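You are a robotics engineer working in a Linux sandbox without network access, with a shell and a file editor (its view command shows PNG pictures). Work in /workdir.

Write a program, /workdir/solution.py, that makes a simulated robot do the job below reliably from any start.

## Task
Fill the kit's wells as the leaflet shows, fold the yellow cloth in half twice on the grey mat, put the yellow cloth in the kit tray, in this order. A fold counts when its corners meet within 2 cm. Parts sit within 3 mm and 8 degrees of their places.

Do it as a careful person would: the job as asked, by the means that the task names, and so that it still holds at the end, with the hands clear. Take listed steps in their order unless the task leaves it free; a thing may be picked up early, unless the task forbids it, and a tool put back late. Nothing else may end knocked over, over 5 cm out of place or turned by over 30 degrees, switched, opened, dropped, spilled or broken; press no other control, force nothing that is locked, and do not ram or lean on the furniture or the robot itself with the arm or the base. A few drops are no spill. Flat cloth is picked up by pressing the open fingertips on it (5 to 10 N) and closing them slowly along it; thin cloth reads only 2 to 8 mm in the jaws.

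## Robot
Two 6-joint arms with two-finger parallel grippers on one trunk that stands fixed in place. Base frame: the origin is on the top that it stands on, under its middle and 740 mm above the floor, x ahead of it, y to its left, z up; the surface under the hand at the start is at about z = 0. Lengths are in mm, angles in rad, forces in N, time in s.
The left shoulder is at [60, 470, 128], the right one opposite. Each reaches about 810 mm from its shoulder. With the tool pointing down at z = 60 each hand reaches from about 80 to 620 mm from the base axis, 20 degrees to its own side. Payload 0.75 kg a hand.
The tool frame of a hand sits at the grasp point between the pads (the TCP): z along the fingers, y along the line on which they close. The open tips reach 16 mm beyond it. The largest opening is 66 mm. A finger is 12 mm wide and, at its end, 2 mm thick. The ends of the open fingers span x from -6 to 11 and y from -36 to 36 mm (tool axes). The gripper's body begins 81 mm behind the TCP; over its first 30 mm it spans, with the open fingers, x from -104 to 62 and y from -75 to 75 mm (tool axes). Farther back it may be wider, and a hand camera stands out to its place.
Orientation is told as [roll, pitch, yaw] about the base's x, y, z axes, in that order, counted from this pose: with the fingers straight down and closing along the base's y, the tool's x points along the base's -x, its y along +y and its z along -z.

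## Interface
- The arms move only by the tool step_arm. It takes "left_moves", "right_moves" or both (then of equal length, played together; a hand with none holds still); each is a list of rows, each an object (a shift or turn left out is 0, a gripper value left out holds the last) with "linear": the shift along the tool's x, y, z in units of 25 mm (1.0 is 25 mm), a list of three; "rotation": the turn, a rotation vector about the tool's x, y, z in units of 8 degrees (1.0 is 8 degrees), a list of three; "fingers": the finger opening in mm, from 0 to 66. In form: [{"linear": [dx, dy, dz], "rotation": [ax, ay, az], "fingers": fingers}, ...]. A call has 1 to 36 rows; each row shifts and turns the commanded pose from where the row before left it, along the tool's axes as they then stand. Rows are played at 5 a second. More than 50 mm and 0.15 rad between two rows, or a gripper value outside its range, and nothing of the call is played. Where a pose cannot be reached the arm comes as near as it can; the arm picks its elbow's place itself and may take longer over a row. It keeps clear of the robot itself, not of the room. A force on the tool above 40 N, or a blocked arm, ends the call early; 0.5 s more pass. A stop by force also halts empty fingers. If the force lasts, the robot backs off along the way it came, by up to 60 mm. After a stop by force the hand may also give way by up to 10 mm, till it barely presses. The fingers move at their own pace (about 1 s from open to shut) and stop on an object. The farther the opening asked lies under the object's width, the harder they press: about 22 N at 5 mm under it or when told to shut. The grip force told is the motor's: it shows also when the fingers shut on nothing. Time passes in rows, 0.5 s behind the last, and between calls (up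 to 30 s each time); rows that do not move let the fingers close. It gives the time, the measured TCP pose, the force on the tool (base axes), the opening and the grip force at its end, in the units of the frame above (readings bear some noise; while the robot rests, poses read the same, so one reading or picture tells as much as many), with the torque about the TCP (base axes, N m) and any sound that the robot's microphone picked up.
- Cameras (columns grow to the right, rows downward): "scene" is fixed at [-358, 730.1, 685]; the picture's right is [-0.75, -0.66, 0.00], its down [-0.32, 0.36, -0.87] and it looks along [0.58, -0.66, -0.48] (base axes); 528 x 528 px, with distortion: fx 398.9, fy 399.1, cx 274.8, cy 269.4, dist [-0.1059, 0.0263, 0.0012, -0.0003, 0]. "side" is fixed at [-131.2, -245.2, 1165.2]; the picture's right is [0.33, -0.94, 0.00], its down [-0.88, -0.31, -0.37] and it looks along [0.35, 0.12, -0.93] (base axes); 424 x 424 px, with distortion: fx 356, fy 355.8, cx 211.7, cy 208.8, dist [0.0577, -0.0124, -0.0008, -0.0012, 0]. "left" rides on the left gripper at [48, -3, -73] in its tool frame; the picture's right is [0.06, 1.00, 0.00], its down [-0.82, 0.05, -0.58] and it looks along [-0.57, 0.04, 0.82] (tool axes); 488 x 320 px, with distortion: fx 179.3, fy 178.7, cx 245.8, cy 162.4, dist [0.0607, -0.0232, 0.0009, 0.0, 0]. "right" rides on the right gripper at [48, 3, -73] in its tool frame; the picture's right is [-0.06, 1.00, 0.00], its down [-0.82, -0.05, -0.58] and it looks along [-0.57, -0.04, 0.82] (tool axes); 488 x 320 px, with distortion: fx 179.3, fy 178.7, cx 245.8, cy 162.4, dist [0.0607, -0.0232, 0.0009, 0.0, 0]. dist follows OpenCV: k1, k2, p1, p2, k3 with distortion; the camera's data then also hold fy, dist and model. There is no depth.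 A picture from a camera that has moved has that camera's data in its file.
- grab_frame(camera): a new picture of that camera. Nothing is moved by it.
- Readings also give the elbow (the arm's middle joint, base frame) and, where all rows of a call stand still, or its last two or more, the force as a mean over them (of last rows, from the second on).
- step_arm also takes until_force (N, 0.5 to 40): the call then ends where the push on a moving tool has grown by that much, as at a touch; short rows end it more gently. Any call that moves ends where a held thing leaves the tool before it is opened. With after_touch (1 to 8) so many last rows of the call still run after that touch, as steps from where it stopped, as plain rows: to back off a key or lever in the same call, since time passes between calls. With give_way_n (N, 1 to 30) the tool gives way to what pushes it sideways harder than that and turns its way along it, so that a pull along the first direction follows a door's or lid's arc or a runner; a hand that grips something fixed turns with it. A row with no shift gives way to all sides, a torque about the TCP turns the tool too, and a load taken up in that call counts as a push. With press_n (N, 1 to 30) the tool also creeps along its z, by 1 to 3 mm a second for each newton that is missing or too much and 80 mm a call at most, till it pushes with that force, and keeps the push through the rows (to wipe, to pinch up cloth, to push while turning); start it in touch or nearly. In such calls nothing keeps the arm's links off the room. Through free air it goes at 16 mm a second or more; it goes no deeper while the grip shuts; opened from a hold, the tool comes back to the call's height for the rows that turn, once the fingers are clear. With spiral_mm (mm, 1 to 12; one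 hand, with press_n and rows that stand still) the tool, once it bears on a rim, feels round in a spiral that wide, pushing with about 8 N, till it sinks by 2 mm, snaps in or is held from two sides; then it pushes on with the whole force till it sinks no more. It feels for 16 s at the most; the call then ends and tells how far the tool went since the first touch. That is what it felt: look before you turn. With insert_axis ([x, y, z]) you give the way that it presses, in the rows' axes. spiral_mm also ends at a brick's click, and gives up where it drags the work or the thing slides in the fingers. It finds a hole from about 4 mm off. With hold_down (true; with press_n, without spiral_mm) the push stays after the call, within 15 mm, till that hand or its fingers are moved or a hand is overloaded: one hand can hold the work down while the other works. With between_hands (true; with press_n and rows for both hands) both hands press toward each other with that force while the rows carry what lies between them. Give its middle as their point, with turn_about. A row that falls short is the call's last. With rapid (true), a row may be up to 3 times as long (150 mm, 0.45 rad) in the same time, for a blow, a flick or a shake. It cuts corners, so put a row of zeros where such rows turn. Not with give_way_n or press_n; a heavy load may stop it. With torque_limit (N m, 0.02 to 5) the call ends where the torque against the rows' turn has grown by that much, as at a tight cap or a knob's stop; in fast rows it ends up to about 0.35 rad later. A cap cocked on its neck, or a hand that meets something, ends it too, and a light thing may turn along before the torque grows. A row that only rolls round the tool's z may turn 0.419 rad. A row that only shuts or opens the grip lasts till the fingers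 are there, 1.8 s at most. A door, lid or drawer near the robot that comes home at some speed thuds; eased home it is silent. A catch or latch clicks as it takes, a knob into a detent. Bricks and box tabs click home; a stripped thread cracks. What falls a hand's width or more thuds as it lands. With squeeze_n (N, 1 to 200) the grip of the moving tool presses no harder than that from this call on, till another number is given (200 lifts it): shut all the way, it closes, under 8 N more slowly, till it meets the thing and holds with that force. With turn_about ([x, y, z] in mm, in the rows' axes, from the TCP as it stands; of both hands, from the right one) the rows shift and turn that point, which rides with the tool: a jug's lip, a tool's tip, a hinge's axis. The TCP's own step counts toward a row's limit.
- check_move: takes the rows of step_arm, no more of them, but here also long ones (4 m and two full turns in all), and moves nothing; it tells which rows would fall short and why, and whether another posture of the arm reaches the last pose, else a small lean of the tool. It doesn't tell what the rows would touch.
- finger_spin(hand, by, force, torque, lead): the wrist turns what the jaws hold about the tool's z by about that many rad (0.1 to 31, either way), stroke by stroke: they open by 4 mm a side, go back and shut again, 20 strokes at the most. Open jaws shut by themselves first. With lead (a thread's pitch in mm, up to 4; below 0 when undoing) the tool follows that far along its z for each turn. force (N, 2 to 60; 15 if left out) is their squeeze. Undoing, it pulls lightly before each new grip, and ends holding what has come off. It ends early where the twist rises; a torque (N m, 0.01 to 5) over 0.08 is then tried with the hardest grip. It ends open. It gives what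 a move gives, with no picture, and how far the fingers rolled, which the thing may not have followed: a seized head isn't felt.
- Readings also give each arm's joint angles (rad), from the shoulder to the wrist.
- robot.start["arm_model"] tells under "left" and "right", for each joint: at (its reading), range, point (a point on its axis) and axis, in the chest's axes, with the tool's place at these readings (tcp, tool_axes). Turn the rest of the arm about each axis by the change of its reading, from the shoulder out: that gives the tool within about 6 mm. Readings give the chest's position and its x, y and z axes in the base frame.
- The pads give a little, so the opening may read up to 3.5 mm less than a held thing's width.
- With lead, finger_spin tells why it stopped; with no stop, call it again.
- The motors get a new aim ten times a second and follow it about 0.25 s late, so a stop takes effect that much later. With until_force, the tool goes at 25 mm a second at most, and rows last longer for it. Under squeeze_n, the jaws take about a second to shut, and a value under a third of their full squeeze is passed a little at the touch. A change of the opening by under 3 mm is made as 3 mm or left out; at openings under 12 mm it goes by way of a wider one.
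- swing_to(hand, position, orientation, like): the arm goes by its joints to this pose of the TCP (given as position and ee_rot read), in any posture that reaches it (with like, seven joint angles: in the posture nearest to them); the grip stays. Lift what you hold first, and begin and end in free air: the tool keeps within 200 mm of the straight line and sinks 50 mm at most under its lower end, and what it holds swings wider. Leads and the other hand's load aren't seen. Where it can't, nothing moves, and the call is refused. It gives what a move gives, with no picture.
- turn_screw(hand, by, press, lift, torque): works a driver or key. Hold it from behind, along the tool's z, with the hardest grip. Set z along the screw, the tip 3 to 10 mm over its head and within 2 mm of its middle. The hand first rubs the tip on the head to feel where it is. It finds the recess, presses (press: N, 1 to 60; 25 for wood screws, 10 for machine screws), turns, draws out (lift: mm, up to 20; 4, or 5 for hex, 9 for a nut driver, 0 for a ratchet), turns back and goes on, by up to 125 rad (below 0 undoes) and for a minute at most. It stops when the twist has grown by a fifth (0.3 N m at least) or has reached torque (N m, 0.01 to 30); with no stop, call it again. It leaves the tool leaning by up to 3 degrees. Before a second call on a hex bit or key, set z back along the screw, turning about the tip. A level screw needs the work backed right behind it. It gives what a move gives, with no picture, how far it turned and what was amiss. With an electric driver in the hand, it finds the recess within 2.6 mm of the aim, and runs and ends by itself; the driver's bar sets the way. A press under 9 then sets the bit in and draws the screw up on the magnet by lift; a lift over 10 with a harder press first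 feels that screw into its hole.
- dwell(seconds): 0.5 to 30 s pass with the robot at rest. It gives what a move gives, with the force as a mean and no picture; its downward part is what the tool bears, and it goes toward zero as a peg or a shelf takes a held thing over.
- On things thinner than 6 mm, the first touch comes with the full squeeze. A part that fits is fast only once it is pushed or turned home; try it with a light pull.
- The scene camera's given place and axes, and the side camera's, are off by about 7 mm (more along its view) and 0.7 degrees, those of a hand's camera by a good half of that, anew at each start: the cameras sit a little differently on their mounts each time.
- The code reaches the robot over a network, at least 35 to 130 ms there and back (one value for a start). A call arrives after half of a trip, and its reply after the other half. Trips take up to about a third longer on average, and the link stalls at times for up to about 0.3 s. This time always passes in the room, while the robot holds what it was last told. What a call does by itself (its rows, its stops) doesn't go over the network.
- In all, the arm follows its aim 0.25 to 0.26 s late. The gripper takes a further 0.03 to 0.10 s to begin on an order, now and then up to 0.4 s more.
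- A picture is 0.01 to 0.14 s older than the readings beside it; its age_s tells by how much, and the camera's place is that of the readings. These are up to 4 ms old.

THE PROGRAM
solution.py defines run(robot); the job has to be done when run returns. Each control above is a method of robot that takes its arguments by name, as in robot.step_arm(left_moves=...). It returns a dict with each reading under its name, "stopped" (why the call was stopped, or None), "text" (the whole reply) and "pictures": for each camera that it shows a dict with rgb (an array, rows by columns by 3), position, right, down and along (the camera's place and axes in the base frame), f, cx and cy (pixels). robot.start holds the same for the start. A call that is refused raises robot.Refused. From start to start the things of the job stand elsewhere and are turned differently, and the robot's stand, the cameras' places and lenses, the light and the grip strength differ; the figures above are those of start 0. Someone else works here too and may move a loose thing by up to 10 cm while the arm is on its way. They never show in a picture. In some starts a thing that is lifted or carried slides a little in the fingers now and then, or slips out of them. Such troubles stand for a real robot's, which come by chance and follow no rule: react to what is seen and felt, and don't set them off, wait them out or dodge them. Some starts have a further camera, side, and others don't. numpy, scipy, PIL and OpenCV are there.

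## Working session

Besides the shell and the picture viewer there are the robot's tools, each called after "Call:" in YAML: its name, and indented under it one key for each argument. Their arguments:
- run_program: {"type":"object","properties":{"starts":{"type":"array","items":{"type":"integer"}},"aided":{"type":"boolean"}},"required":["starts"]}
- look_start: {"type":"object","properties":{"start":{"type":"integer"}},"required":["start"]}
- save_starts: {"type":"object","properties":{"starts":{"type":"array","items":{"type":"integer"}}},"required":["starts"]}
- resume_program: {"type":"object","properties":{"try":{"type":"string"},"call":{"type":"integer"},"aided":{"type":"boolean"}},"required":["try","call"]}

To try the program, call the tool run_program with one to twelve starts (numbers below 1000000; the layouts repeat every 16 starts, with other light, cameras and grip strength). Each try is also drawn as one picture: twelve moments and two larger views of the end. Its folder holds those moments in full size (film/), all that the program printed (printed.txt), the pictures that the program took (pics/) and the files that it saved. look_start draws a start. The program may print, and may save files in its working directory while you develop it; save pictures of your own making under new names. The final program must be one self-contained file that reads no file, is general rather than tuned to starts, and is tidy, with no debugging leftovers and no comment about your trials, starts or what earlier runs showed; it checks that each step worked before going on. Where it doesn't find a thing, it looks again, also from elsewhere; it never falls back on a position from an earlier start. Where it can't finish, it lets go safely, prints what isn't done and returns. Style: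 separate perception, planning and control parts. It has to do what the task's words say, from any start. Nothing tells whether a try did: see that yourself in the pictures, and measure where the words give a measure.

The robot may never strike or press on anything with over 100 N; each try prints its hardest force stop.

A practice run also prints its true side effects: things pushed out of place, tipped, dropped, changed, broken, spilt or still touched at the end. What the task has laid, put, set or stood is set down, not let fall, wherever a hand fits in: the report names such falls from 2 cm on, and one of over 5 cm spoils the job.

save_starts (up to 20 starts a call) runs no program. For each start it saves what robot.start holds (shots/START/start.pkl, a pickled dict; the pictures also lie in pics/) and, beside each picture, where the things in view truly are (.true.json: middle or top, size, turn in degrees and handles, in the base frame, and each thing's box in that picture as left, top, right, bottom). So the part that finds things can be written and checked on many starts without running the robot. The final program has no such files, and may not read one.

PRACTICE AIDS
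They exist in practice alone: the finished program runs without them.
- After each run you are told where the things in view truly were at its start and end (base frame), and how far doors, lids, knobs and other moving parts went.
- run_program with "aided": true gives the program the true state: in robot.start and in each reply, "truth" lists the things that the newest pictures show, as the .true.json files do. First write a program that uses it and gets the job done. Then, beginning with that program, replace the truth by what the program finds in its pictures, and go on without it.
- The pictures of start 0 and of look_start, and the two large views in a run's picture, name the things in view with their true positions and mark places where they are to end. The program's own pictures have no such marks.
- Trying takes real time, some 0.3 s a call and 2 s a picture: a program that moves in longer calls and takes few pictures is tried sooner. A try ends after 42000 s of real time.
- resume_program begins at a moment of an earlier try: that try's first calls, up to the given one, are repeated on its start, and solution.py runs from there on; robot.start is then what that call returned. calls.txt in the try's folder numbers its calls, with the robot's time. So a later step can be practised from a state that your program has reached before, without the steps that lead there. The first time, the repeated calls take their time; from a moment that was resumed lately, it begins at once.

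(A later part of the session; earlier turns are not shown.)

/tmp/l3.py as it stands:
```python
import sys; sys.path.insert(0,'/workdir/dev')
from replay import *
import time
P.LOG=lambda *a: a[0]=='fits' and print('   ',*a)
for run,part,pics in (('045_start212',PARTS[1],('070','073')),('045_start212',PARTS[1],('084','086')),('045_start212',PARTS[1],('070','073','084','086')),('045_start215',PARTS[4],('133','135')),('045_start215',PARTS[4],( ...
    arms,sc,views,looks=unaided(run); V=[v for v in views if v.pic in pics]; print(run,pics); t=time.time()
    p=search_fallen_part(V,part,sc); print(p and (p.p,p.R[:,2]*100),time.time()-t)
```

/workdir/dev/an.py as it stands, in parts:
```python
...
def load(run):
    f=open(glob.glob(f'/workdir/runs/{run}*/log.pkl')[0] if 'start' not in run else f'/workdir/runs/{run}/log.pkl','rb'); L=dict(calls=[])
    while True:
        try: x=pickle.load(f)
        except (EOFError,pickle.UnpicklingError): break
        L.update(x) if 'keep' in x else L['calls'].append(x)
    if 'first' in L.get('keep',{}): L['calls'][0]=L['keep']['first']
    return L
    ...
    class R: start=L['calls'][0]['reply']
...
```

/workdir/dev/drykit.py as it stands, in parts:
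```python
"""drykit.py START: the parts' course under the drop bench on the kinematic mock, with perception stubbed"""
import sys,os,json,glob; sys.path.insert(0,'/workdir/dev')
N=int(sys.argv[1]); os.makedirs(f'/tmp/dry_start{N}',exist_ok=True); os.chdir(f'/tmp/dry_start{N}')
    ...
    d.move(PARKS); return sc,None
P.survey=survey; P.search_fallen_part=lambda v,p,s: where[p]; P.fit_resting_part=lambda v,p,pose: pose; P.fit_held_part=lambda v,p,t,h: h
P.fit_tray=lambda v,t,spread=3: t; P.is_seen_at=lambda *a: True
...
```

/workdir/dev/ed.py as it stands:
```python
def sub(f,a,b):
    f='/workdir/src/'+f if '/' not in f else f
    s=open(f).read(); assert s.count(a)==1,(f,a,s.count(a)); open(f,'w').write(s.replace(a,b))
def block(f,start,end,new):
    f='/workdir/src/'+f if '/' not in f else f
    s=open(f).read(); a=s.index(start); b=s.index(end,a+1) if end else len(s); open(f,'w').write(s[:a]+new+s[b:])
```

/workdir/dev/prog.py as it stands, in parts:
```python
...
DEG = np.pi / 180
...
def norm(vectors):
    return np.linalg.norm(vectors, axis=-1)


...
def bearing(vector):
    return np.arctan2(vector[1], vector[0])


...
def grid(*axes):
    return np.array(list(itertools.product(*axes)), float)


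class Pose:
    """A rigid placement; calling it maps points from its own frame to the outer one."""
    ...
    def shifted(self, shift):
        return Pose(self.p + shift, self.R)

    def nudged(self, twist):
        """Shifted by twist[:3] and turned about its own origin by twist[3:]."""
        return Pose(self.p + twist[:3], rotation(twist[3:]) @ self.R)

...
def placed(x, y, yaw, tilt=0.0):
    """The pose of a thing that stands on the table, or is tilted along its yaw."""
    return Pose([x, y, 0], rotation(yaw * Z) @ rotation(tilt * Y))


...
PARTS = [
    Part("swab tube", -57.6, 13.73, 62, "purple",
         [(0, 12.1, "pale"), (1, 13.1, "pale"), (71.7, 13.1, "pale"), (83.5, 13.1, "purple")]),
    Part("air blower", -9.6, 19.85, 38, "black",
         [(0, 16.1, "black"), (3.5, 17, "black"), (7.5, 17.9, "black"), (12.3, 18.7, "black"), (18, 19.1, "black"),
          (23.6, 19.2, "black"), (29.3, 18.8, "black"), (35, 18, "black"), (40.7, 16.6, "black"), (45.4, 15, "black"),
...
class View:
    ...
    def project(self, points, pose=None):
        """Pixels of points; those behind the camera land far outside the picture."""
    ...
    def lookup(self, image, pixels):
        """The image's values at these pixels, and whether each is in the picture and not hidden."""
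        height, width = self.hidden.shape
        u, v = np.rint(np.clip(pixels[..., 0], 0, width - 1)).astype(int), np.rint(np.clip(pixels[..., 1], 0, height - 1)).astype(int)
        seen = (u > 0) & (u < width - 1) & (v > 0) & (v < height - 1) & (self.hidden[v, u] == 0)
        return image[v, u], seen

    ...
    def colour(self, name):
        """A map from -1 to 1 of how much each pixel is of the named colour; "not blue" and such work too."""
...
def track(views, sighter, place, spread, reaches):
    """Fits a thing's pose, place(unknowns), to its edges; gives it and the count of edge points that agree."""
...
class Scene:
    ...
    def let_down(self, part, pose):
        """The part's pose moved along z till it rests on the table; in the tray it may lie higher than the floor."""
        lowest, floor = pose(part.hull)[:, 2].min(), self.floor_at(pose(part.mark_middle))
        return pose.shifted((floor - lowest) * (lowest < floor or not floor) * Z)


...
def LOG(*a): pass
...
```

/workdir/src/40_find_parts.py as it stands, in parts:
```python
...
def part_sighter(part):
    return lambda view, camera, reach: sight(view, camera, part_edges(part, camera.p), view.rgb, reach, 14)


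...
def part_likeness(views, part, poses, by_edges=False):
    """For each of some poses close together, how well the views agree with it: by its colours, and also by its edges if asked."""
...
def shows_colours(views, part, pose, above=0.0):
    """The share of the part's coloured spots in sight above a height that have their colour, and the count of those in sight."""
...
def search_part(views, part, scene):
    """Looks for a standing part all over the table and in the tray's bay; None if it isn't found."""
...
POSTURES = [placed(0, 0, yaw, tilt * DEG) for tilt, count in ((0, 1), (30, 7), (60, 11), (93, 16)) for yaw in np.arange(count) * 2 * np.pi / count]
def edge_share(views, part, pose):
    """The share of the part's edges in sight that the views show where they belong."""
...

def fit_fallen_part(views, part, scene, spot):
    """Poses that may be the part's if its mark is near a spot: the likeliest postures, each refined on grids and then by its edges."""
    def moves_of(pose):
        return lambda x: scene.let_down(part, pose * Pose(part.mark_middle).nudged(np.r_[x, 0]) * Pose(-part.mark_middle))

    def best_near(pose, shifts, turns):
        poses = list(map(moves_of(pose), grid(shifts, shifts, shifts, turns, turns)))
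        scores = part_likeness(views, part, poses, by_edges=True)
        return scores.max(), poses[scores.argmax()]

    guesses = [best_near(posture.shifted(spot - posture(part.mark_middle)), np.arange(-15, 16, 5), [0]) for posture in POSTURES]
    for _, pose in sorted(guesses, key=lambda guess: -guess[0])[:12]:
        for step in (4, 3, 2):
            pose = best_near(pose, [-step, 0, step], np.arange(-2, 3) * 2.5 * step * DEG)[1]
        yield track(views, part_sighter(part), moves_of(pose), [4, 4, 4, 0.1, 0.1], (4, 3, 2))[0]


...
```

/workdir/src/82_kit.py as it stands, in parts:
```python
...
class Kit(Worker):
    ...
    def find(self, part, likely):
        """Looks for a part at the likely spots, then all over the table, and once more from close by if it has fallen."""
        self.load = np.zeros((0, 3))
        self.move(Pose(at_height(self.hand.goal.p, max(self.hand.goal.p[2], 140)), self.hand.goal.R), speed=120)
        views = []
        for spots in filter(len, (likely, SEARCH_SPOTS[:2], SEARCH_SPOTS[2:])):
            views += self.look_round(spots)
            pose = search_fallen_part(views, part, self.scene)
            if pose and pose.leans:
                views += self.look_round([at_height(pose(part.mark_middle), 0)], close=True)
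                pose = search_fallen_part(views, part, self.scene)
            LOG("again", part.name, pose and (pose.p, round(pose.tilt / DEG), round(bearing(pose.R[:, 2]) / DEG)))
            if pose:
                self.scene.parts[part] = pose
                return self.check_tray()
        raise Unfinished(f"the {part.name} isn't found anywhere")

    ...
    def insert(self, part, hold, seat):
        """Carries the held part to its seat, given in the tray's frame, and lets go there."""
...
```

View /tmp/s.png

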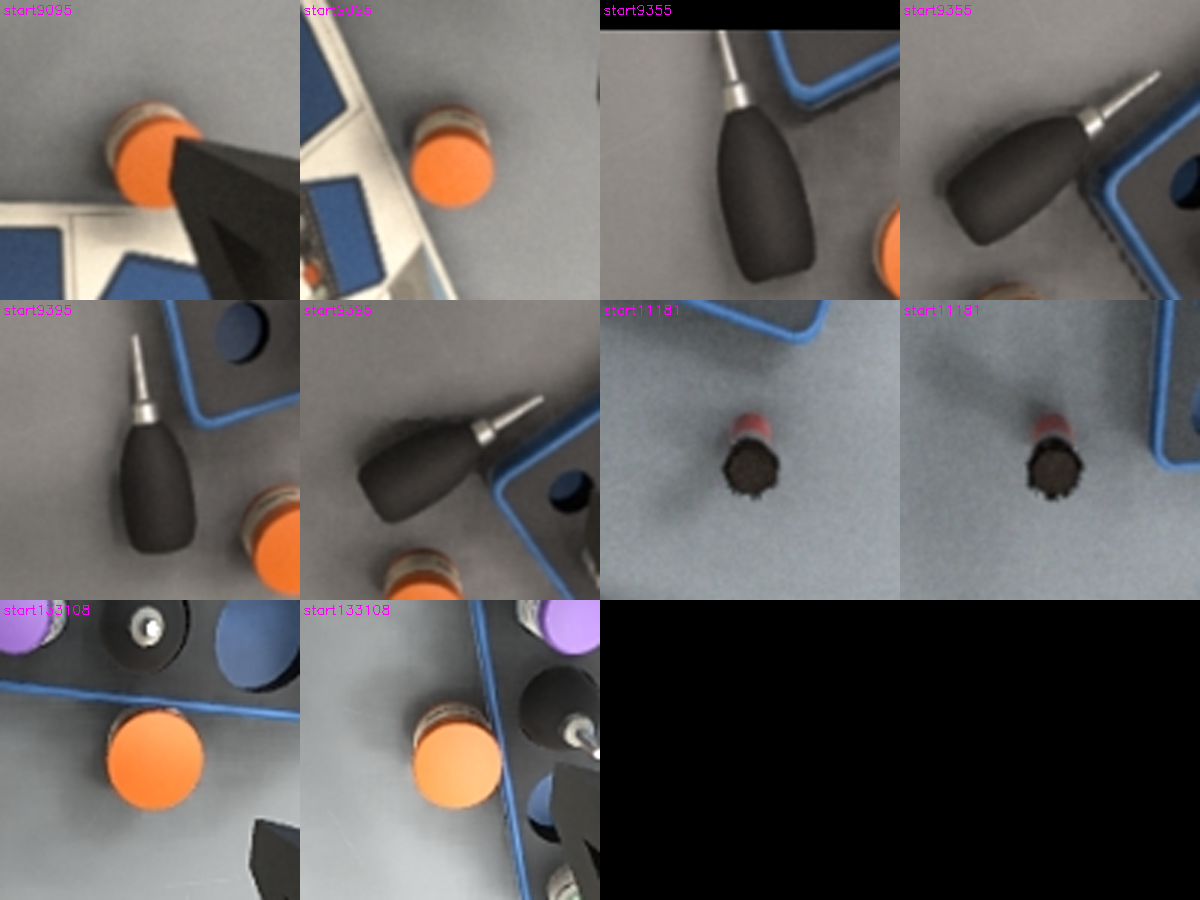

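```bash
cd /workdir; cat > /tmp/e1.py <<'EOF'
import sys; sys.path.insert(0,'/workdir/dev')
from ed import *
f='40_find_parts.py'
block(f,'def fit_fallen_part(',None,'''def nearest_views(views, spot):
    return sorted((view for view in views if view.lookup(view.hidden, view.project(spot))[1]), key=lambda view: norm(view.pose.p - spot))[:4]


def fit_fallen_part(views, part, scene, spot):
    """Poses that may be the part's if its mark is near a spot: upright and the likeliest postures, each refined on grids and then by its edges."""
    def moves_of(pose):
        return lambda x: scene.let_down(part, pose * Pose(part.mark_middle).nudged(np.r_[x, 0]) * Pose(-part.mark_middle))

    def best_near(pose, shifts, turns):
        poses = list(map(moves_of(pose), grid(shifts, shifts, shifts, turns, turns)))
        scores = part_likeness(views, part, poses, by_edges=True)
        return scores.max(), poses[scores.argmax()]

    guesses = [best_near(posture.shifted(spot - posture(part.mark_middle)), np.arange(-15, 16, 5), [0]) for posture in POSTURES]
    for pose, play in [(guesses[0][1], 1e-4)] + [(pose, 1) for _, pose in sorted(guesses, key=lambda guess: -guess[0])[:12]]:
        for step in (4, 3, 2):
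            pose = best_near(pose, [-step, 0, step], np.arange(-2, 3) * 2.5 * step * play * DEG)[1]
        yield track(views, part_sighter(part), moves_of(pose), [4, 4, 4, 0.1 * play, 0.1 * play], (4, 3, 2))[0]


def search_fallen_part(views, part, scene):
    """Looks for a part that may stand, lean or lie anywhere on the table or the tray; None if it isn't found."""
    spots, votes, fits = grid(np.arange(20, 640, 8), np.arange(-620, 400, 8), np.arange(10, 130, 10)), 0, [(0.38, None)]
    for view in views:
        fine, coarse = (cv2.GaussianBlur(view.colour(part.mark), (0, 0), part.radius * share) for share in (0.25, 1))
        votes = votes + np.multiply(*view.lookup(fine - 0.6 * coarse - 0.4, view.project(spots)))
    for _ in range(4):
        spot = spots[votes.argmax()]
        votes[norm((spots - spot) * [1, 1, 0.5]) < 35] = -np.inf
        near = nearest_views(views, spot)
        if len(near) > 1 and max(share for share, _ in fits) < 0.55:
            fits += [(edge_share(near, part, pose) * shows_colours(near, part, pose)[0] * (1 if pose.leans else 1.2), pose)
                     for pose in fit_fallen_part(near, part, scene, spot)]
    LOG("fits", [(round(share, 2), pose.p.round(), round(pose.tilt / DEG), round(bearing(pose.R[:, 2]) / DEG)) for share, pose in sorted(fits[1:], key=lambda fit: -fit[0])[:4]])
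    pose = max(fits, key=lambda fit: fit[0])[1]
    return pose and scene.let_down(part, placed(*pose.p[:2], bearing(pose.R[:, 2]), pose.tilt * pose.leans).shifted(pose.p[2] * Z))


def search_lost_part(views, part, scene):
    """Looks for a part as standing on the table, and if its edges don't bear that out, in any other posture."""
    pose = search_part(views, part, scene)
    if pose and edge_share(nearest_views(views, pose(part.mark_middle)), part, pose) > 0.38:
        return pose
    return search_fallen_part(views, part, scene)
''')
s=open('/workdir/src/82_kit.py').read().replace('search_fallen_part','search_lost_part'); open('/workdir/src/82_kit.py','w').write(s)
EOF
python3 /tmp/e1.py; python3 dev/build.py; sed -i 's/P.search_fallen_part=/P.search_lost_part=/' dev/drykit.py; cat > /tmp/ag3.py <<'EOF'
import sys; sys.path.insert(0,'/workdir/dev')
from an import *
import time
F=[]; P.LOG=lambda *a: a[0]=='fits' and F.append(a[1])
for run,n,name,sc,V,c,tilt in pickle.load(open('/tmp/again.pkl','rb')):
    part=[p for p in PARTS if p.name==name][0]
    if not(name=='putty jar' or (tilt and n<75)): continue
    for v in V: v._colours={}
    pose=search_fallen_part(V,part,sc)
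    print(run,n,name,tilt,pose and ((pose(part.height/2*Z)-c).round(1),round(pose.tilt/DEG)),[(f[0],f[2]) for f in F[-1]],flush=True)
    for v in V: v._colours={}
EOF
(python3 /tmp/ag3.py > /tmp/a.txt & python3 /tmp/l3.py > /tmp/b.txt; wait); cat /tmp/a.txt /tmp/b.txt | sed 's/np.float64//g; s/array//g'
```

```text
018_start34 55 air blower 97 (([-0.8,  0.1, -1.6]), 103) [((0.47), 103), ((0.44), 106), ((0.31), 8), ((0.3), 8)]
018_start34 63 air blower 97 (([ 0.1,  0.1, -0.1]), 98) [((0.55), 98), ((0.54), 98), ((0.38), 28), ((0.27), 0)]
018_start34 71 air blower 97 (([-0.1,  0.1, -0.1]), 98) [((0.53), 98), ((0.52), 98), ((0.51), 98), ((0.42), 28)]
018_start36 108 putty jar 0 (([-0. , -0. , -0.6]), 0) [((0.79), 0), ((0.65), 13), ((0.65), 13), ((0.65), 13)]
024_start51 110 putty jar 0 (([-0. , -0.4, -0.6]), 0) [((0.86), 0), ((0.58), 18), ((0.54), 11), ((0.54), 18)]
032_start66 100 putty jar 0 (([-0.2,  0.2, -0.6]), 0) [((0.9), 1), ((0.89), 1), ((0.89), 1), ((0.88), 0)]
032_start66 113 putty jar 0 (([ 0.3, -0.1, -0.6]), 0) [((0.85), 1), ((0.84), 0), ((0.84), 0), ((0.62), 13)]
033_start75 99 putty jar 0 (([ 0.3,  0.4, -0.6]), 0) [((0.74), 0), ((0.7), 1), ((0.57), 28), ((0.56), 20)]
034_start90 95 putty jar 0 (([1.4, 6.3, 7.3]), 34) [((0.7), 34), ((0.69), 0), ((0.69), 34), ((0.65), 33)]
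034_start93 55 air blower 97 None [((0.38), 95), ((0.37), 95), ((0.26), 47), ((0.23), 50)]
034_start93 63 air blower 97 (([-1.5, -1.5,  0.3]), 97) [((0.59), 97), ((0.59), 97), ((0.58), 97), ((0.29), 58)]
034_start93 71 air blower 97 (([-1.4, -0.8,  0.5]), 97) [((0.7), 97), ((0.7), 96), ((0.68), 97), ((0.36), 111)]
035_start106 102 putty jar 0 (([-0.6, -0.4, -0.6]), 0) [((0.8), 0), ((0.62), 16), ((0.62), 16), ((0.6), 16)]
036_start108 196 putty jar 0 (([-0.1,  0.1, -0.6]), 0) [((0.91), 0), ((0.69), 9), ((0.65), 10), ((0.64), 11)]
036_start117 119 putty jar 0 (([-0.7,  0.5, -0.7]), 0) [((0.86), 0), ((0.65), 14), ((0.64), 13), ((0.63), 12)]
038_start133 108 putty jar 0 (([-0.4,  0. , -0.6]), 0) [((0.4), 0), ((0.4), 0), ((0.39), 1), ((0.34), 11)]
038_start133 124 putty jar 0 (([ 0.4,  0.5, -0.6]), 0) [((0.84), 0), ((0.84), 0), ((0.64), 13), ((0.63), 11)]
039_start140 114 putty jar 0 (([-0.3, -0.2, -0.6]), 0) [((0.87), 0), ((0.86), 1), ((0.72), 3), ((0.7), 4)]
039_start140 125 putty jar 0 (([-0.3, -0.5, -0.6]), 0) [((0.79), 0), ((0.78), 1), ((0.77), 2), ((0.75), 0)]
039_start146 108 putty jar 0 (([-0.3, -0. , -0.6]), 0) [((0.88), 0), ((0.82), 3), ((0.78), 5), ((0.69), 12)]
039_start149 102 putty jar 0 (([-0. ,  0.6, -0.6]), 0) [((0.71), 0), ((0.68), 16), ((0.68), 16), ((0.68), 15)]
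040_start154 104 putty jar 0 (([-0.5,  0.4, -0.7]), 0) [((0.71), 0), ((0.59), 13), ((0.57), 15), ((0.53), 18)]
040_start154 120 putty jar 0 (([ 0. , -1. , -0.7]), 0) [((0.82), 0), ((0.57), 19), ((0.54), 20), ((0.53), 20)]
041_start173 105 putty jar 0 (([-0.5,  0.1, -0.6]), 0) [((0.73), 0), ((0.62), 35), ((0.57), 18), ((0.54), 37)]
045_start212 ('070', '073')
    fits [((0.5), ([ 302., -168.,   23.]), 98, -89), ((0.32), ([ 307., -216.,   15.]), 69, 143), ((0.29), ([ 302., -202.,    0.]), 0, 135), ((0.29), ([ 261., -189.,   16.]), 78, 2)]
(([ 302.2, -168.3,   22.7]), ([  2.3, -99. , -13.8])) 9.854108572006226
045_start212 ('084', '086')
    fits [((0.54), ([ 301., -169.,   23.]), 98, -89), ((0.53), ([ 303., -169.,   23.]), 98, -90), ((0.52), ([ 303., -169.,   23.]), 98, -90), ((0.31), ([ 304., -210.,    1.]), 4, 42)]
(([ 301.2, -168.5,   22.7]), ([  2. , -99. , -13.9])) 16.119634866714478
045_start212 ('070', '073', '084', '086')
    fits [((0.56), ([ 302., -168.,   22.]), 98, -89), ((0.54), ([ 303., -168.,   22.]), 98, -90), ((0.26), ([ 261., -200.,   16.]), 76, 7), ((0.25), ([ 304., -212.,    3.]), 11, 45)]
(([ 302.2, -168.4,   22.5]), ([  1.1, -99.1, -13.2])) 9.473772048950195
045_start215 ('133', '135')
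    fits [((0.69), ([ 246., -171.,   22.]), 45, -180), ((0.67), ([ 246., -171.,   21.]), 45, -180), ((0.67), ([ 246., -171.,   22.]), 45, -180), ((0.67), ([ 246., -171.,   22.]), 45, -180)]
(([ 245.6, -170.7,   21.6]), ([-71. ,  -0.3,  70.4])) 5.343953847885132
045_start215 ('146', '149')
    fits [((0.57), ([ 235., -155.,   18.]), 37, -136), ((0.53), ([ 228., -159.,   13.]), 24, -131), ((0.52), ([ 239., -161.,   19.]), 38, -153), ((0.5), ([ 228., -160.,   17.]), 26, -132)]
(([ 235. , -154.6,   17.6]), ([-43.3, -41.5,  80.1])) 10.677742719650269
```

```bash
cd /workdir; cat solution.py; python3 dev/drykit.py 230 | grep -v truth; cp -r src old/059_src
```

```text
import sys; sys.path.insert(0,'/workdir/dev')
from drops import *
P.ARCH_PINCHES=(16,13)
run=bench(560)
Not done: fold the cloth twice, put the folded cloth in the tray.  Reason: 'NoneType' object has no attribute 'centre'.
[24 27s] BENCH in swab tube
[40 45s] BENCH drop air blower rim [ 265.2 -219.3   42. ] 0 0
[40 45s] HINDERED air blower bench 54.526315789473685
[46 51s] again air blower (array([ 265.2, -219.3,    0. ]), 0, 0)
[72 81s] BENCH in air blower
[91 102s] BENCH in dust brush
[115 129s] BENCH in spray bottle
[131 148s] BENCH drop putty jar well [ 234.9 -182.4   40. ] 0 0
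[131 148s] HINDERED putty jar bench 64.0
[137 154s] again putty jar (array([ 234.9, -182.4,   28.5]), 0, 0)
[161 178s] BENCH in putty jar
  File "/workdir/dev/prog.py", line 2581, in run
  File "/workdir/dev/prog.py", line 2489, in __init__
AttributeError: 'NoneType' object has no attribute 'centre'
```

Call:
run_program:
  starts: [228,229,230,231,232,233,234,235,236,237,238,239]
  aided: true

```text
start 228: the program ran to its end; ended at 929 s after 527 calls; force stops 0; side effects: none; picture: runs/059_start228/film.png
truly, at the start (base frame, mm): swab tube middle [264.0, -8.0, 42.0], turned 162.0 degrees; air blower middle [323.0, -110.0, 49.0], turned -92.0 degrees; dust brush middle [325.0, -4.0, 35.0], turned -9.0 degrees; spray bottle middle [334.0, -186.0, 51.0], turned 121.0 degrees; putty jar middle [325.0, -302.0, 23.0], turned 23.0 degrees; yellow cloth middle [151.0, 102.0, 20.0], its own corners [[68.0, 150.0, 6.0], [132.0, 86.0, 1.0], [170.0, -30.0, 27.0], [228.0, 200.0, 1.0]], 31% lying open; grey mat top [272.0, -70.0, 0.0], turned -90.0 degrees; kit tray top [93.0, -220.0, 4.0], turned -90.0 degrees; leaflet middle [500.0, -136.0, 133.0], turned -92.0 degrees; kit tray middle [125.0, -220.0, 15.0], turned -90.0 degrees
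truly, at the end (base frame, mm): swab tube middle [225.0, -278.0, 46.0], turned 148.0 degrees; air blower middle [274.0, -101.0, 15.0], turned 51.0 degrees; dust brush middle [227.0, -318.0, 39.0], turned -26.0 degrees; spray bottle middle [227.0, -120.0, 55.0], turned 156.0 degrees; putty jar middle [225.0, -175.0, 27.0], turned 173.0 degrees; yellow cloth middle [87.0, -220.0, 7.0], its own corners [[11.0, -153.0, 11.0], [18.0, -153.0, 5.0], [17.0, -150.0, 6.0], [13.0, -152.0, 10.0]], 26% lying open; grey mat top [272.0, -70.0, 0.0], turned -90.0 degrees; kit tray top [93.0, -220.0, 4.0], turned -90.0 degrees; kit tray middle [125.0, -220.0, 15.0], turned -90.0 degrees; scrap tray middle [237.0, 685.0, 12.0], turned -90.0 degrees; leaflet middle [500.0, -136.0, 133.0], turned -92.0 degrees; parts board middle [107.0, 700.0, 7.0], turned -90.0 degrees
Done: the wells are filled, and the cloth is folded twice and lies in the tray.

start 229: the program ran to its end; ended at 947 s after 589 calls; force stops 0; side effects: none; picture: runs/059_start229/film.png
truly, at the start (base frame, mm): swab tube middle [354.0, -346.0, 42.0], turned 5.0 degrees; air blower middle [310.0, -440.0, 49.0], turned -113.0 degrees; dust brush middle [347.0, -68.0, 35.0], turned -154.0 degrees; spray bottle middle [374.0, -245.0, 51.0], turned -150.0 degrees; putty jar middle [298.0, -242.0, 23.0], turned -179.0 degrees; yellow cloth middle [220.0, 62.0, 23.0], its own corners [[167.0, 145.0, 7.0], [204.0, 58.0, 1.0], [152.0, 38.0, 1.0], [315.0, 104.0, 1.0]], 23% lying open; grey mat top [272.0, -70.0, 0.0], turned -90.0 degrees; kit tray top [93.0, -220.0, 4.0], turned -90.0 degrees; leaflet middle [524.0, -128.0, 133.0], turned -93.0 degrees; kit tray middle [125.0, -220.0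, 15.0], turned -90.0 degrees
truly, at the end (base frame, mm): swab tube middle [224.0, -278.0, 46.0], turned 30.0 degrees; air blower middle [226.0, -228.0, 53.0], turned 10.0 degrees; dust brush middle [225.0, -319.0, 39.0], turned -170.0 degrees; spray bottle middle [225.0, -122.0, 55.0], turned -121.0 degrees; putty jar middle [226.0, -174.0, 27.0], turned 126.0 degrees; yellow cloth middle [291.0, 225.0, 12.0], its own corners [[311.0, 172.0, 1.0], [141.0, 110.0, 1.0], [362.0, 136.0, 7.0], [356.0, 313.0, 2.0]], 46% lying open; grey mat top [272.0, -70.0, 0.0], turned -90.0 degrees; kit tray top [93.0, -220.0, 4.0], turned -90.0 degrees; kit tray middle [125.0, -220.0, 15.0], turned -90.0 degrees; leaflet middle [524.0, -128.0, 133.0], turned -93.0 degrees

start 230: the program ran to its end; ended at 1257 s after 680 calls; force stops 0; side effects: none; picture: runs/059_start230/film.png
truly, at the start (base frame, mm): swab tube middle [247.0, -26.0, 42.0], turned 55.0 degrees; air blower middle [333.0, -232.0, 49.0], turned -8.0 degrees; dust brush middle [361.0, -5.0, 35.0], turned 151.0 degrees; spray bottle middle [268.0, -422.0, 51.0], turned -173.0 degrees; putty jar middle [376.0, -393.0, 23.0], turned -88.0 degrees; yellow cloth middle [208.0, 52.0, 21.0], its own corners [[151.0, 126.0, 6.0], [201.0, 50.0, 1.0], [159.0, 36.0, 39.0], [279.0, 141.0, 1.0]], 26% lying open; grey mat top [272.0, -70.0, 0.0], turned -90.0 degrees; kit tray top [93.0, -220.0, 4.0], turned -90.0 degrees; scrap tray middle [237.0, 685.0, 12.0], turned -90.0 degrees; kit tray middle [125.0, -220.0, 15.0], turned -90.0 degrees; leaflet middle [436.0, 860.0, 133.0], turned -90.0 degrees; new charging board middle [107.0, 700.0, 15.0], turned -90.0 degrees; parts board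 middle [107.0, 700.0, 7.0], turned -90.0 degrees; leaflet middle [526.0, -70.0, 133.0], turned -90.0 degrees
truly, at the end (base frame, mm): swab tube middle [225.0, -278.0, 46.0], turned 40.0 degrees; air blower middle [327.0, -521.0, 16.0], turned 124.0 degrees; dust brush middle [225.0, -318.0, 39.0], turned 121.0 degrees; spray bottle middle [226.0, -120.0, 55.0], turned -128.0 degrees; putty jar middle [227.0, -175.0, 27.0], turned -109.0 degrees; yellow cloth middle [92.0, -223.0, 8.0], its own corners [[24.0, -151.0, 9.0], [21.0, -157.0, 5.0], [19.0, -153.0, 7.0], [26.0, -149.0, 8.0]], 27% lying open; grey mat top [272.0, -70.0, 0.0], turned -90.0 degrees; kit tray top [93.0, -220.0, 4.0], turned -90.0 degrees; kit tray middle [125.0, -220.0, 15.0], turned -90.0 degrees; scrap tray middle [237.0, 685.0, 12.0], turned -90.0 degrees; new charging board middle [107.0, 700.0, 15.0], turned -90.0 degrees; parts board middle [107.0, 700.0, 7.0], turned -90.0 degrees
Done: the wells are filled, and the cloth is folded twice and lies in the tray.

start 231: the program ran to its end; ended at 708 s after 440 calls; force stops 0; side effects: none; picture: runs/059_start231/film.png
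truly, at the start (base frame, mm): swab tube middle [296.0, -68.0, 42.0], turned -47.0 degrees; air blower middle [362.0, -46.0, 49.0], turned -31.0 degrees; dust brush middle [352.0, -259.0, 35.0], turned -70.0 degrees; spray bottle middle [447.0, -370.0, 51.0], turned 78.0 degrees; putty jar middle [334.0, -174.0, 23.0], turned 36.0 degrees; yellow cloth middle [201.0, 108.0, 19.0], its own corners [[154.0, 202.0, 27.0], [191.0, 116.0, 1.0], [152.0, 33.0, 15.0], [283.0, 182.0, 1.0]], 31% lying open; grey mat top [272.0, -70.0, 0.0], turned -90.0 degrees; kit tray top [93.0, -220.0, 4.0], turned -90.0 degrees; scrap tray middle [237.0, 685.0, 12.0], turned -90.0 degrees; kit tray middle [125.0, -220.0, 15.0], turned -90.0 degrees; leaflet middle [436.0, 860.0, 133.0], turned -90.0 degrees; new charging board middle [107.0, 700.0, 15.0], turned -90.0 degrees; parts board middle [107.0, 700.0, 7.0], turned -90.0 degrees; leaflet middle [526.0, -93.0, 133.0], turned -90.0 degrees
truly, at the end (base frame, mm): swab tube middle [225.0, -278.0, 46.0], turned -62.0 degrees; air blower middle [226.0, -230.0, 53.0], turned 64.0 degrees; dust brush middle [226.0, -318.0, 39.0], turned -70.0 degrees; spray bottle middle [225.0, -121.0, 55.0], turned 123.0 degrees; putty jar middle [226.0, -175.0, 27.0], turned 129.0 degrees; yellow cloth middle [94.0, -223.0, 8.0], its own corners [[21.0, -154.0, 5.0], [30.0, -151.0, 11.0], [27.0, -148.0, 13.0], [28.0, -150.0, 15.0]], 27% lying open; grey mat top [272.0, -70.0, 0.0], turned -90.0 degrees; kit tray top [93.0, -220.0, 4.0], turned -90.0 degrees; kit tray middle [125.0, -220.0, 15.0], turned -90.0 degrees; scrap tray middle [237.0, 685.0, 12.0], turned -90.0 degrees; new charging board middle [107.0, 700.0, 15.0], turned -90.0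 degrees; parts board middle [107.0, 700.0, 7.0], turned -90.0 degrees; leaflet middle [526.0, -93.0, 133.0], turned -90.0 degrees
Done: the wells are filled, and the cloth is folded twice and lies in the tray.

start 232: the program ran to its end; ended at 745 s after 390 calls; force stops 3, the hardest at 61 N; side effects: none; picture: runs/059_start232/film.png
truly, at the start (base frame, mm): swab tube middle [286.0, -36.0, 42.0], turned 13.0 degrees; air blower middle [366.0, -389.0, 49.0], turned -4.0 degrees; dust brush middle [224.0, -36.0, 35.0], turned 114.0 degrees; spray bottle middle [278.0, -337.0, 51.0], turned 106.0 degrees; putty jar middle [311.0, -190.0, 23.0], turned 74.0 degrees; yellow cloth middle [176.0, 66.0, 20.0], its own corners [[96.0, 117.0, 1.0], [166.0, 70.0, 1.0], [130.0, 17.0, 16.0], [233.0, 173.0, 1.0]], 26% lying open; grey mat top [222.0, -70.0, 0.0], turned -90.0 degrees; kit tray top [43.0, -220.0, 4.0], turned -90.0 degrees; leaflet middle [476.0, -70.0, 133.0], turned -90.0 degrees; kit tray middle [75.0, -220.0, 15.0], turned -90.0 degrees
truly, at the end (base frame, mm): swab tube middle [175.0, -277.0, 46.0], turned 17.0 degrees; air blower middle [152.0, -230.0, 50.0], turned 64.0 degrees; dust brush middle [175.0, -320.0, 39.0], turned 84.0 degrees; spray bottle middle [175.0, -122.0, 55.0], turned 110.0 degrees; putty jar middle [362.0, -212.0, 22.0], turned -177.0 degrees; yellow cloth middle [42.0, -222.0, 8.0], its own corners [[-27.0, -155.0, 15.0], [-25.0, -154.0, 5.0], [-25.0, -150.0, 6.0], [-27.0, -149.0, 9.0]], 27% lying open; grey mat top [222.0, -70.0, 0.0], turned -90.0 degrees; kit tray top [43.0, -220.0, 4.0], turned -90.0 degrees; kit tray middle [75.0, -220.0, 15.0], turned -90.0 degrees; scrap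 tray middle [187.0, 685.0, 12.0], turned -90.0 degrees; leaflet middle [476.0, -70.0, 133.0], turned -90.0 degrees; parts board middle [57.0, 700.0, 7.0], turned -90.0 degrees
Done: the wells are filled, and the cloth is folded twice and lies in the tray.

start 233: the program ran to its end; ended at 887 s after 547 calls; force stops 0; side effects: none; picture: runs/059_start233/film.png
truly, at the start (base frame, mm): swab tube middle [353.0, -131.0, 42.0], turned 37.0 degrees; air blower middle [362.0, -301.0, 49.0], turned -117.0 degrees; dust brush middle [324.0, -407.0, 35.0], turned 98.0 degrees; spray bottle middle [355.0, 51.0, 51.0], turned -41.0 degrees; putty jar middle [282.0, -473.0, 23.0], turned -63.0 degrees; yellow cloth middle [197.0, 106.0, 20.0], its own corners [[131.0, 180.0, 4.0], [184.0, 104.0, 1.0], [154.0, 90.0, 33.0], [279.0, 196.0, 1.0]], 25% lying open; grey mat top [272.0, -70.0, 0.0], turned -90.0 degrees; kit tray top [93.0, -220.0, 4.0], turned -90.0 degrees; leaflet middle [511.0, -96.0, 133.0], turned -92.0 degrees; kit tray middle [125.0, -220.0, 15.0], turned -90.0 degrees
truly, at the end (base frame, mm): swab tube middle [225.0, -278.0, 46.0], turned -8.0 degrees; air blower middle [226.0, -230.0, 53.0], turned -162.0 degrees; dust brush middle [225.0, -318.0, 39.0], turned 129.0 degrees; spray bottle middle [225.0, -122.0, 55.0], turned -41.0 degrees; putty jar middle [226.0, -175.0, 27.0], turned 75.0 degrees; yellow cloth middle [246.0, 329.0, 7.0], its own corners [[194.0, 481.0, 2.0], [171.0, 226.0, 1.0], [177.0, 199.0, 1.0], [153.0, 347.0, 1.0]], 43% lying open; grey mat top [272.0, -70.0, 0.0], turned -90.0 degrees; kit tray top [93.0, -220.0, 4.0], turned -90.0 degrees; kit tray middle [125.0, -220.0, 15.0],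 turned -90.0 degrees; leaflet middle [511.0, -96.0, 133.0], turned -92.0 degrees

start 234: the program ran to its end; ended at 1031 s after 600 calls; force stops 0; side effects: none; picture: runs/059_start234/film.png
truly, at the start (base frame, mm): swab tube middle [300.0, -216.0, 42.0], turned 75.0 degrees; air blower middle [318.0, -405.0, 49.0], turned -74.0 degrees; dust brush middle [353.0, -128.0, 35.0], turned -60.0 degrees; spray bottle middle [329.0, -300.0, 51.0], turned -113.0 degrees; putty jar middle [378.0, -214.0, 23.0], turned -69.0 degrees; yellow cloth middle [139.0, 89.0, 23.0], its own corners [[79.0, 157.0, 14.0], [120.0, 85.0, 1.0], [68.0, 62.0, 7.0], [245.0, 115.0, 1.0]], 23% lying open; grey mat top [272.0, -70.0, 0.0], turned -90.0 degrees; kit tray top [93.0, -220.0, 4.0], turned -90.0 degrees; kit tray middle [125.0, -220.0, 15.0], turned -90.0 degrees; scrap tray middle [237.0, 685.0, 12.0], turned -90.0 degrees; leaflet middle [533.0, -81.0, 133.0], turned -90.0 degrees; leaflet middle [436.0, 860.0, 133.0], turned -90.0 degrees
truly, at the end (base frame, mm): swab tube middle [225.0, -278.0, 46.0], turned 75.0 degrees; air blower middle [227.0, -230.0, 53.0], turned -44.0 degrees; dust brush middle [226.0, -318.0, 39.0], turned -76.0 degrees; spray bottle middle [275.0, -353.0, 17.0], turned -25.0 degrees; putty jar middle [226.0, -173.0, 27.0], turned -53.0 degrees; yellow cloth middle [91.0, -224.0, 8.0], its own corners [[20.0, -153.0, 16.0], [21.0, -157.0, 5.0], [25.0, -153.0, 8.0], [22.0, -151.0, 14.0]], 27% lying open; grey mat top [272.0, -70.0, 0.0], turned -90.0 degrees; kit tray top [93.0, -220.0, 4.0], turned -90.0 degrees; kit tray middle [125.0, -220.0, 15.0], turned -90.0 degrees; scrap tray middle [237.0, 685.0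, 12.0], turned -90.0 degrees; parts board middle [107.0, 700.0, 7.0], turned -90.0 degrees; leaflet middle [533.0, -81.0, 133.0], turned -90.0 degrees
Done: the wells are filled, and the cloth is folded twice and lies in the tray.

start 235: the program ran to its end; ended at 1860 s after 878 calls; force stops 0; side effects: none; picture: runs/059_start235/film.png
truly, at the start (base frame, mm): swab tube middle [303.0, -67.0, 42.0], turned -129.0 degrees; air blower middle [231.0, -413.0, 49.0], turned 85.0 degrees; dust brush middle [389.0, -97.0, 35.0], turned -158.0 degrees; spray bottle middle [405.0, -331.0, 51.0], turned 56.0 degrees; putty jar middle [335.0, -170.0, 23.0], turned 34.0 degrees; yellow cloth middle [151.0, 38.0, 21.0], its own corners [[81.0, 98.0, 5.0], [137.0, 35.0, 1.0], [122.0, 3.0, 45.0], [184.0, 134.0, 1.0]], 23% lying open; grey mat top [272.0, -70.0, 0.0], turned -90.0 degrees; leaflet middle [526.0, -70.0, 133.0], turned -90.0 degrees; kit tray middle [125.0, -220.0, 15.0], turned -90.0 degrees
truly, at the end (base frame, mm): swab tube middle [225.0, -278.0, 46.0], turned -144.0 degrees; air blower middle [274.0, -454.0, 16.0], turned -41.0 degrees; dust brush middle [232.0, -370.0, 11.0], turned 88.0 degrees; spray bottle middle [227.0, -122.0, 55.0], turned 143.0 degrees; putty jar middle [225.0, -175.0, 27.0], turned 49.0 degrees; yellow cloth middle [190.0, 184.0, 8.0], its own corners [[69.0, 322.0, 1.0], [133.0, 40.0, 5.0], [160.0, 50.0, 10.0], [329.0, 241.0, 10.0]], 55% lying open; grey mat top [272.0, -70.0, 0.0], turned -90.0 degrees; kit tray top [93.0, -220.0, 4.0], turned -90.0 degrees; kit tray middle [125.0, -220.0, 15.0], turned -90.0 degrees; leaflet middle [526.0, -70.0, 133.0], turned -90.0 degrees

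start 236: the program ran to its end; ended at 906 s after 538 calls; force stops 0; side effects: none; picture: runs/059_start236/film.png
truly, at the start (base frame, mm): swab tube middle [353.0, 23.0, 42.0], turned 160.0 degrees; air blower middle [311.0, -51.0, 49.0], turned -8.0 degrees; dust brush middle [331.0, -145.0, 35.0], turned 135.0 degrees; spray bottle middle [376.0, -217.0, 51.0], turned -71.0 degrees; putty jar middle [376.0, -402.0, 23.0], turned -127.0 degrees; yellow cloth middle [113.0, 116.0, 20.0], its own corners [[45.0, 178.0, 4.0], [105.0, 121.0, 1.0], [67.0, 81.0, 35.0], [168.0, 216.0, 1.0]], 27% lying open; grey mat top [272.0, -70.0, 0.0], turned -90.0 degrees; kit tray top [93.0, -220.0, 4.0], turned -90.0 degrees; leaflet middle [528.0, -72.0, 133.0], turned -91.0 degrees; kit tray middle [125.0, -220.0, 15.0], turned -90.0 degrees
truly, at the end (base frame, mm): swab tube middle [226.0, -277.0, 46.0], turned 144.0 degrees; air blower middle [201.0, -218.0, 46.0], turned -118.0 degrees; dust brush middle [225.0, -320.0, 39.0], turned 118.0 degrees; spray bottle middle [225.0, -122.0, 55.0], turned -41.0 degrees; putty jar middle [226.0, -173.0, 27.0], turned -9.0 degrees; yellow cloth middle [87.0, -224.0, 8.0], its own corners [[16.0, -153.0, 10.0], [16.0, -159.0, 5.0], [16.0, -153.0, 7.0], [21.0, -150.0, 7.0]], 25% lying open; grey mat top [272.0, -70.0, 0.0], turned -90.0 degrees; kit tray top [93.0, -220.0, 4.0], turned -90.0 degrees; kit tray middle [125.0, -220.0, 15.0], turned -90.0 degrees; scrap tray middle [237.0, 685.0, 12.0], turned -90.0 degrees; new charging board middle [107.0, 700.0, 15.0], turned -90.0 degrees; parts board middle [107.0, 700.0, 7.0], turned -90.0 degrees; leaflet middle [528.0, -72.0, 133.0], turned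 -91.0 degrees
Done: the wells are filled, and the cloth is folded twice and lies in the tray.

start 237: the program ran to its end; ended at 1477 s after 793 calls; force stops 0; side effects: none; picture: runs/059_start237/film.png
truly, at the start (base frame, mm): swab tube middle [338.0, 3.0, 42.0], turned 64.0 degrees; air blower middle [360.0, -377.0, 49.0], turned -96.0 degrees; dust brush middle [259.0, -16.0, 35.0], turned 178.0 degrees; spray bottle middle [315.0, -234.0, 51.0], turned -35.0 degrees; putty jar middle [324.0, -312.0, 23.0], turned 71.0 degrees; yellow cloth middle [169.0, 60.0, 20.0], its own corners [[102.0, 128.0, 1.0], [162.0, 65.0, 1.0], [119.0, 28.0, 29.0], [228.0, 160.0, 1.0]], 26% lying open; grey mat top [272.0, -70.0, 0.0], turned -90.0 degrees; kit tray top [93.0, -220.0, 4.0], turned -90.0 degrees; leaflet middle [507.0, -87.0, 133.0], turned -94.0 degrees; kit tray middle [125.0, -220.0, 15.0], turned -90.0 degrees
truly, at the end (base frame, mm): swab tube middle [225.0, -278.0, 46.0], turned 50.0 degrees; air blower middle [226.0, -229.0, 53.0], turned 81.0 degrees; dust brush middle [225.0, -320.0, 39.0], turned 149.0 degrees; spray bottle middle [225.0, -122.0, 55.0], turned -20.0 degrees; putty jar middle [284.0, -438.0, 22.0], turned -40.0 degrees; yellow cloth middle [246.0, 191.0, 2.0], its own corners [[101.0, 339.0, 2.0], [115.0, 68.0, 1.0], [392.0, 39.0, 1.0], [392.0, 331.0, 4.0]], 96% lying open; grey mat top [272.0, -70.0, 0.0], turned -90.0 degrees; kit tray top [93.0, -220.0, 4.0], turned -90.0 degrees; kit tray middle [125.0, -220.0, 15.0], turned -90.0 degrees; leaflet middle [507.0, -87.0, 133.0], turned -94.0 degrees

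start 238: the program ran to its end; ended at 989 s after 586 calls; force stops 0; side effects: none; picture: runs/059_start238/film.png
truly, at the start (base frame, mm): swab tube middle [343.0, -132.0, 42.0], turned 14.0 degrees; air blower middle [367.0, -382.0, 49.0], turned 29.0 degrees; dust brush middle [375.0, -299.0, 35.0], turned 90.0 degrees; spray bottle middle [348.0, -453.0, 51.0], turned 174.0 degrees; putty jar middle [326.0, -239.0, 23.0], turned -9.0 degrees; yellow cloth middle [129.0, 65.0, 21.0], its own corners [[45.0, 128.0, 8.0], [110.0, 61.0, 1.0], [87.0, 5.0, 12.0], [231.0, 154.0, 1.0]], 30% lying open; grey mat top [272.0, -70.0, 0.0], turned -90.0 degrees; kit tray top [93.0, -220.0, 4.0], turned -90.0 degrees; scrap tray middle [237.0, 685.0, 12.0], turned -90.0 degrees; kit tray middle [125.0, -220.0, 15.0], turned -90.0 degrees; leaflet middle [436.0, 860.0, 133.0], turned -90.0 degrees; new charging board middle [107.0, 700.0, 15.0], turned -90.0 degrees; parts board middle [107.0, 700.0, 7.0], turned -90.0 degrees
truly, at the end (base frame, mm): swab tube middle [227.0, -278.0, 46.0], turned 80.0 degrees; air blower middle [225.0, -230.0, 53.0], turned 73.0 degrees; dust brush middle [226.0, -320.0, 39.0], turned 101.0 degrees; spray bottle middle [225.0, -122.0, 55.0], turned -46.0 degrees; putty jar middle [225.0, -175.0, 27.0], turned 6.0 degrees; yellow cloth middle [91.0, -222.0, 8.0], its own corners [[16.0, -158.0, 9.0], [37.0, -165.0, 11.0], [26.0, -151.0, 14.0], [22.0, -153.0, 13.0]], 27% lying open; grey mat top [272.0, -70.0, 0.0], turned -90.0 degrees; kit tray top [93.0, -220.0, 4.0], turned -90.0 degrees; kit tray middle [125.0, -220.0, 15.0], turned -90.0 degrees; scrap tray middle [237.0, 685.0, 12.0], turned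 -90.0 degrees; new charging board middle [107.0, 700.0, 15.0], turned -90.0 degrees; parts board middle [107.0, 700.0, 7.0], turned -90.0 degrees
Done: the wells are filled, and the cloth is folded twice and lies in the tray.

start 239: the program ran to its end; ended at 842 s after 474 calls; force stops 0; side effects: none; picture: runs/059_start239/film.png
truly, at the start (base frame, mm): swab tube middle [346.0, -3.0, 42.0], turned 165.0 degrees; air blower middle [340.0, -234.0, 49.0], turned 127.0 degrees; dust brush middle [308.0, -105.0, 35.0], turned -108.0 degrees; spray bottle middle [312.0, -342.0, 51.0], turned -37.0 degrees; putty jar middle [285.0, -454.0, 23.0], turned 85.0 degrees; yellow cloth middle [165.0, 88.0, 22.0], its own corners [[72.0, 122.0, 11.0], [151.0, 91.0, 1.0], [164.0, 44.0, 38.0], [205.0, 194.0, 1.0]], 26% lying open; grey mat top [272.0, -70.0, 0.0], turned -90.0 degrees; kit tray top [93.0, -220.0, 4.0], turned -90.0 degrees; kit tray middle [125.0, -220.0, 15.0], turned -90.0 degrees; scrap tray middle [237.0, 685.0, 12.0], turned -90.0 degrees; leaflet middle [532.0, -119.0, 133.0], turned -90.0 degrees; leaflet middle [436.0, 860.0, 133.0], turned -90.0 degrees; new charging board middle [107.0, 700.0, 15.0], turned -90.0 degrees
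truly, at the end (base frame, mm): swab tube middle [225.0, -278.0, 46.0], turned 150.0 degrees; air blower middle [226.0, -230.0, 53.0], turned -112.0 degrees; dust brush middle [226.0, -318.0, 39.0], turned -119.0 degrees; spray bottle middle [225.0, -122.0, 55.0], turned 8.0 degrees; putty jar middle [226.0, -174.0, 27.0], turned -78.0 degrees; yellow cloth middle [93.0, -212.0, 8.0], its own corners [[21.0, -144.0, 5.0], [29.0, -137.0, 10.0], [26.0, -139.0, 11.0], [26.0, -143.0, 12.0]], 27% lying open; grey mat top [272.0, -70.0, 0.0], turned -90.0 degrees; kit tray top [93.0, -220.0, 4.0], turned -90.0 degrees; kit tray middle [125.0, -220.0, 15.0], turned -90.0 degrees; scrap tray middle [237.0, 685.0, 12.0], turned -90.0 degrees; new charging board middle [107.0, 700.0, 15.0], turned -90.0 degrees; parts board middle [107.0, 700.0, 7.0], turned -90.0 degrees; leaflet middle [532.0, -119.0, 133.0], turned -90.0 degrees
Done: the wells are filled, and the cloth is folded twice and lies in the tray.
```

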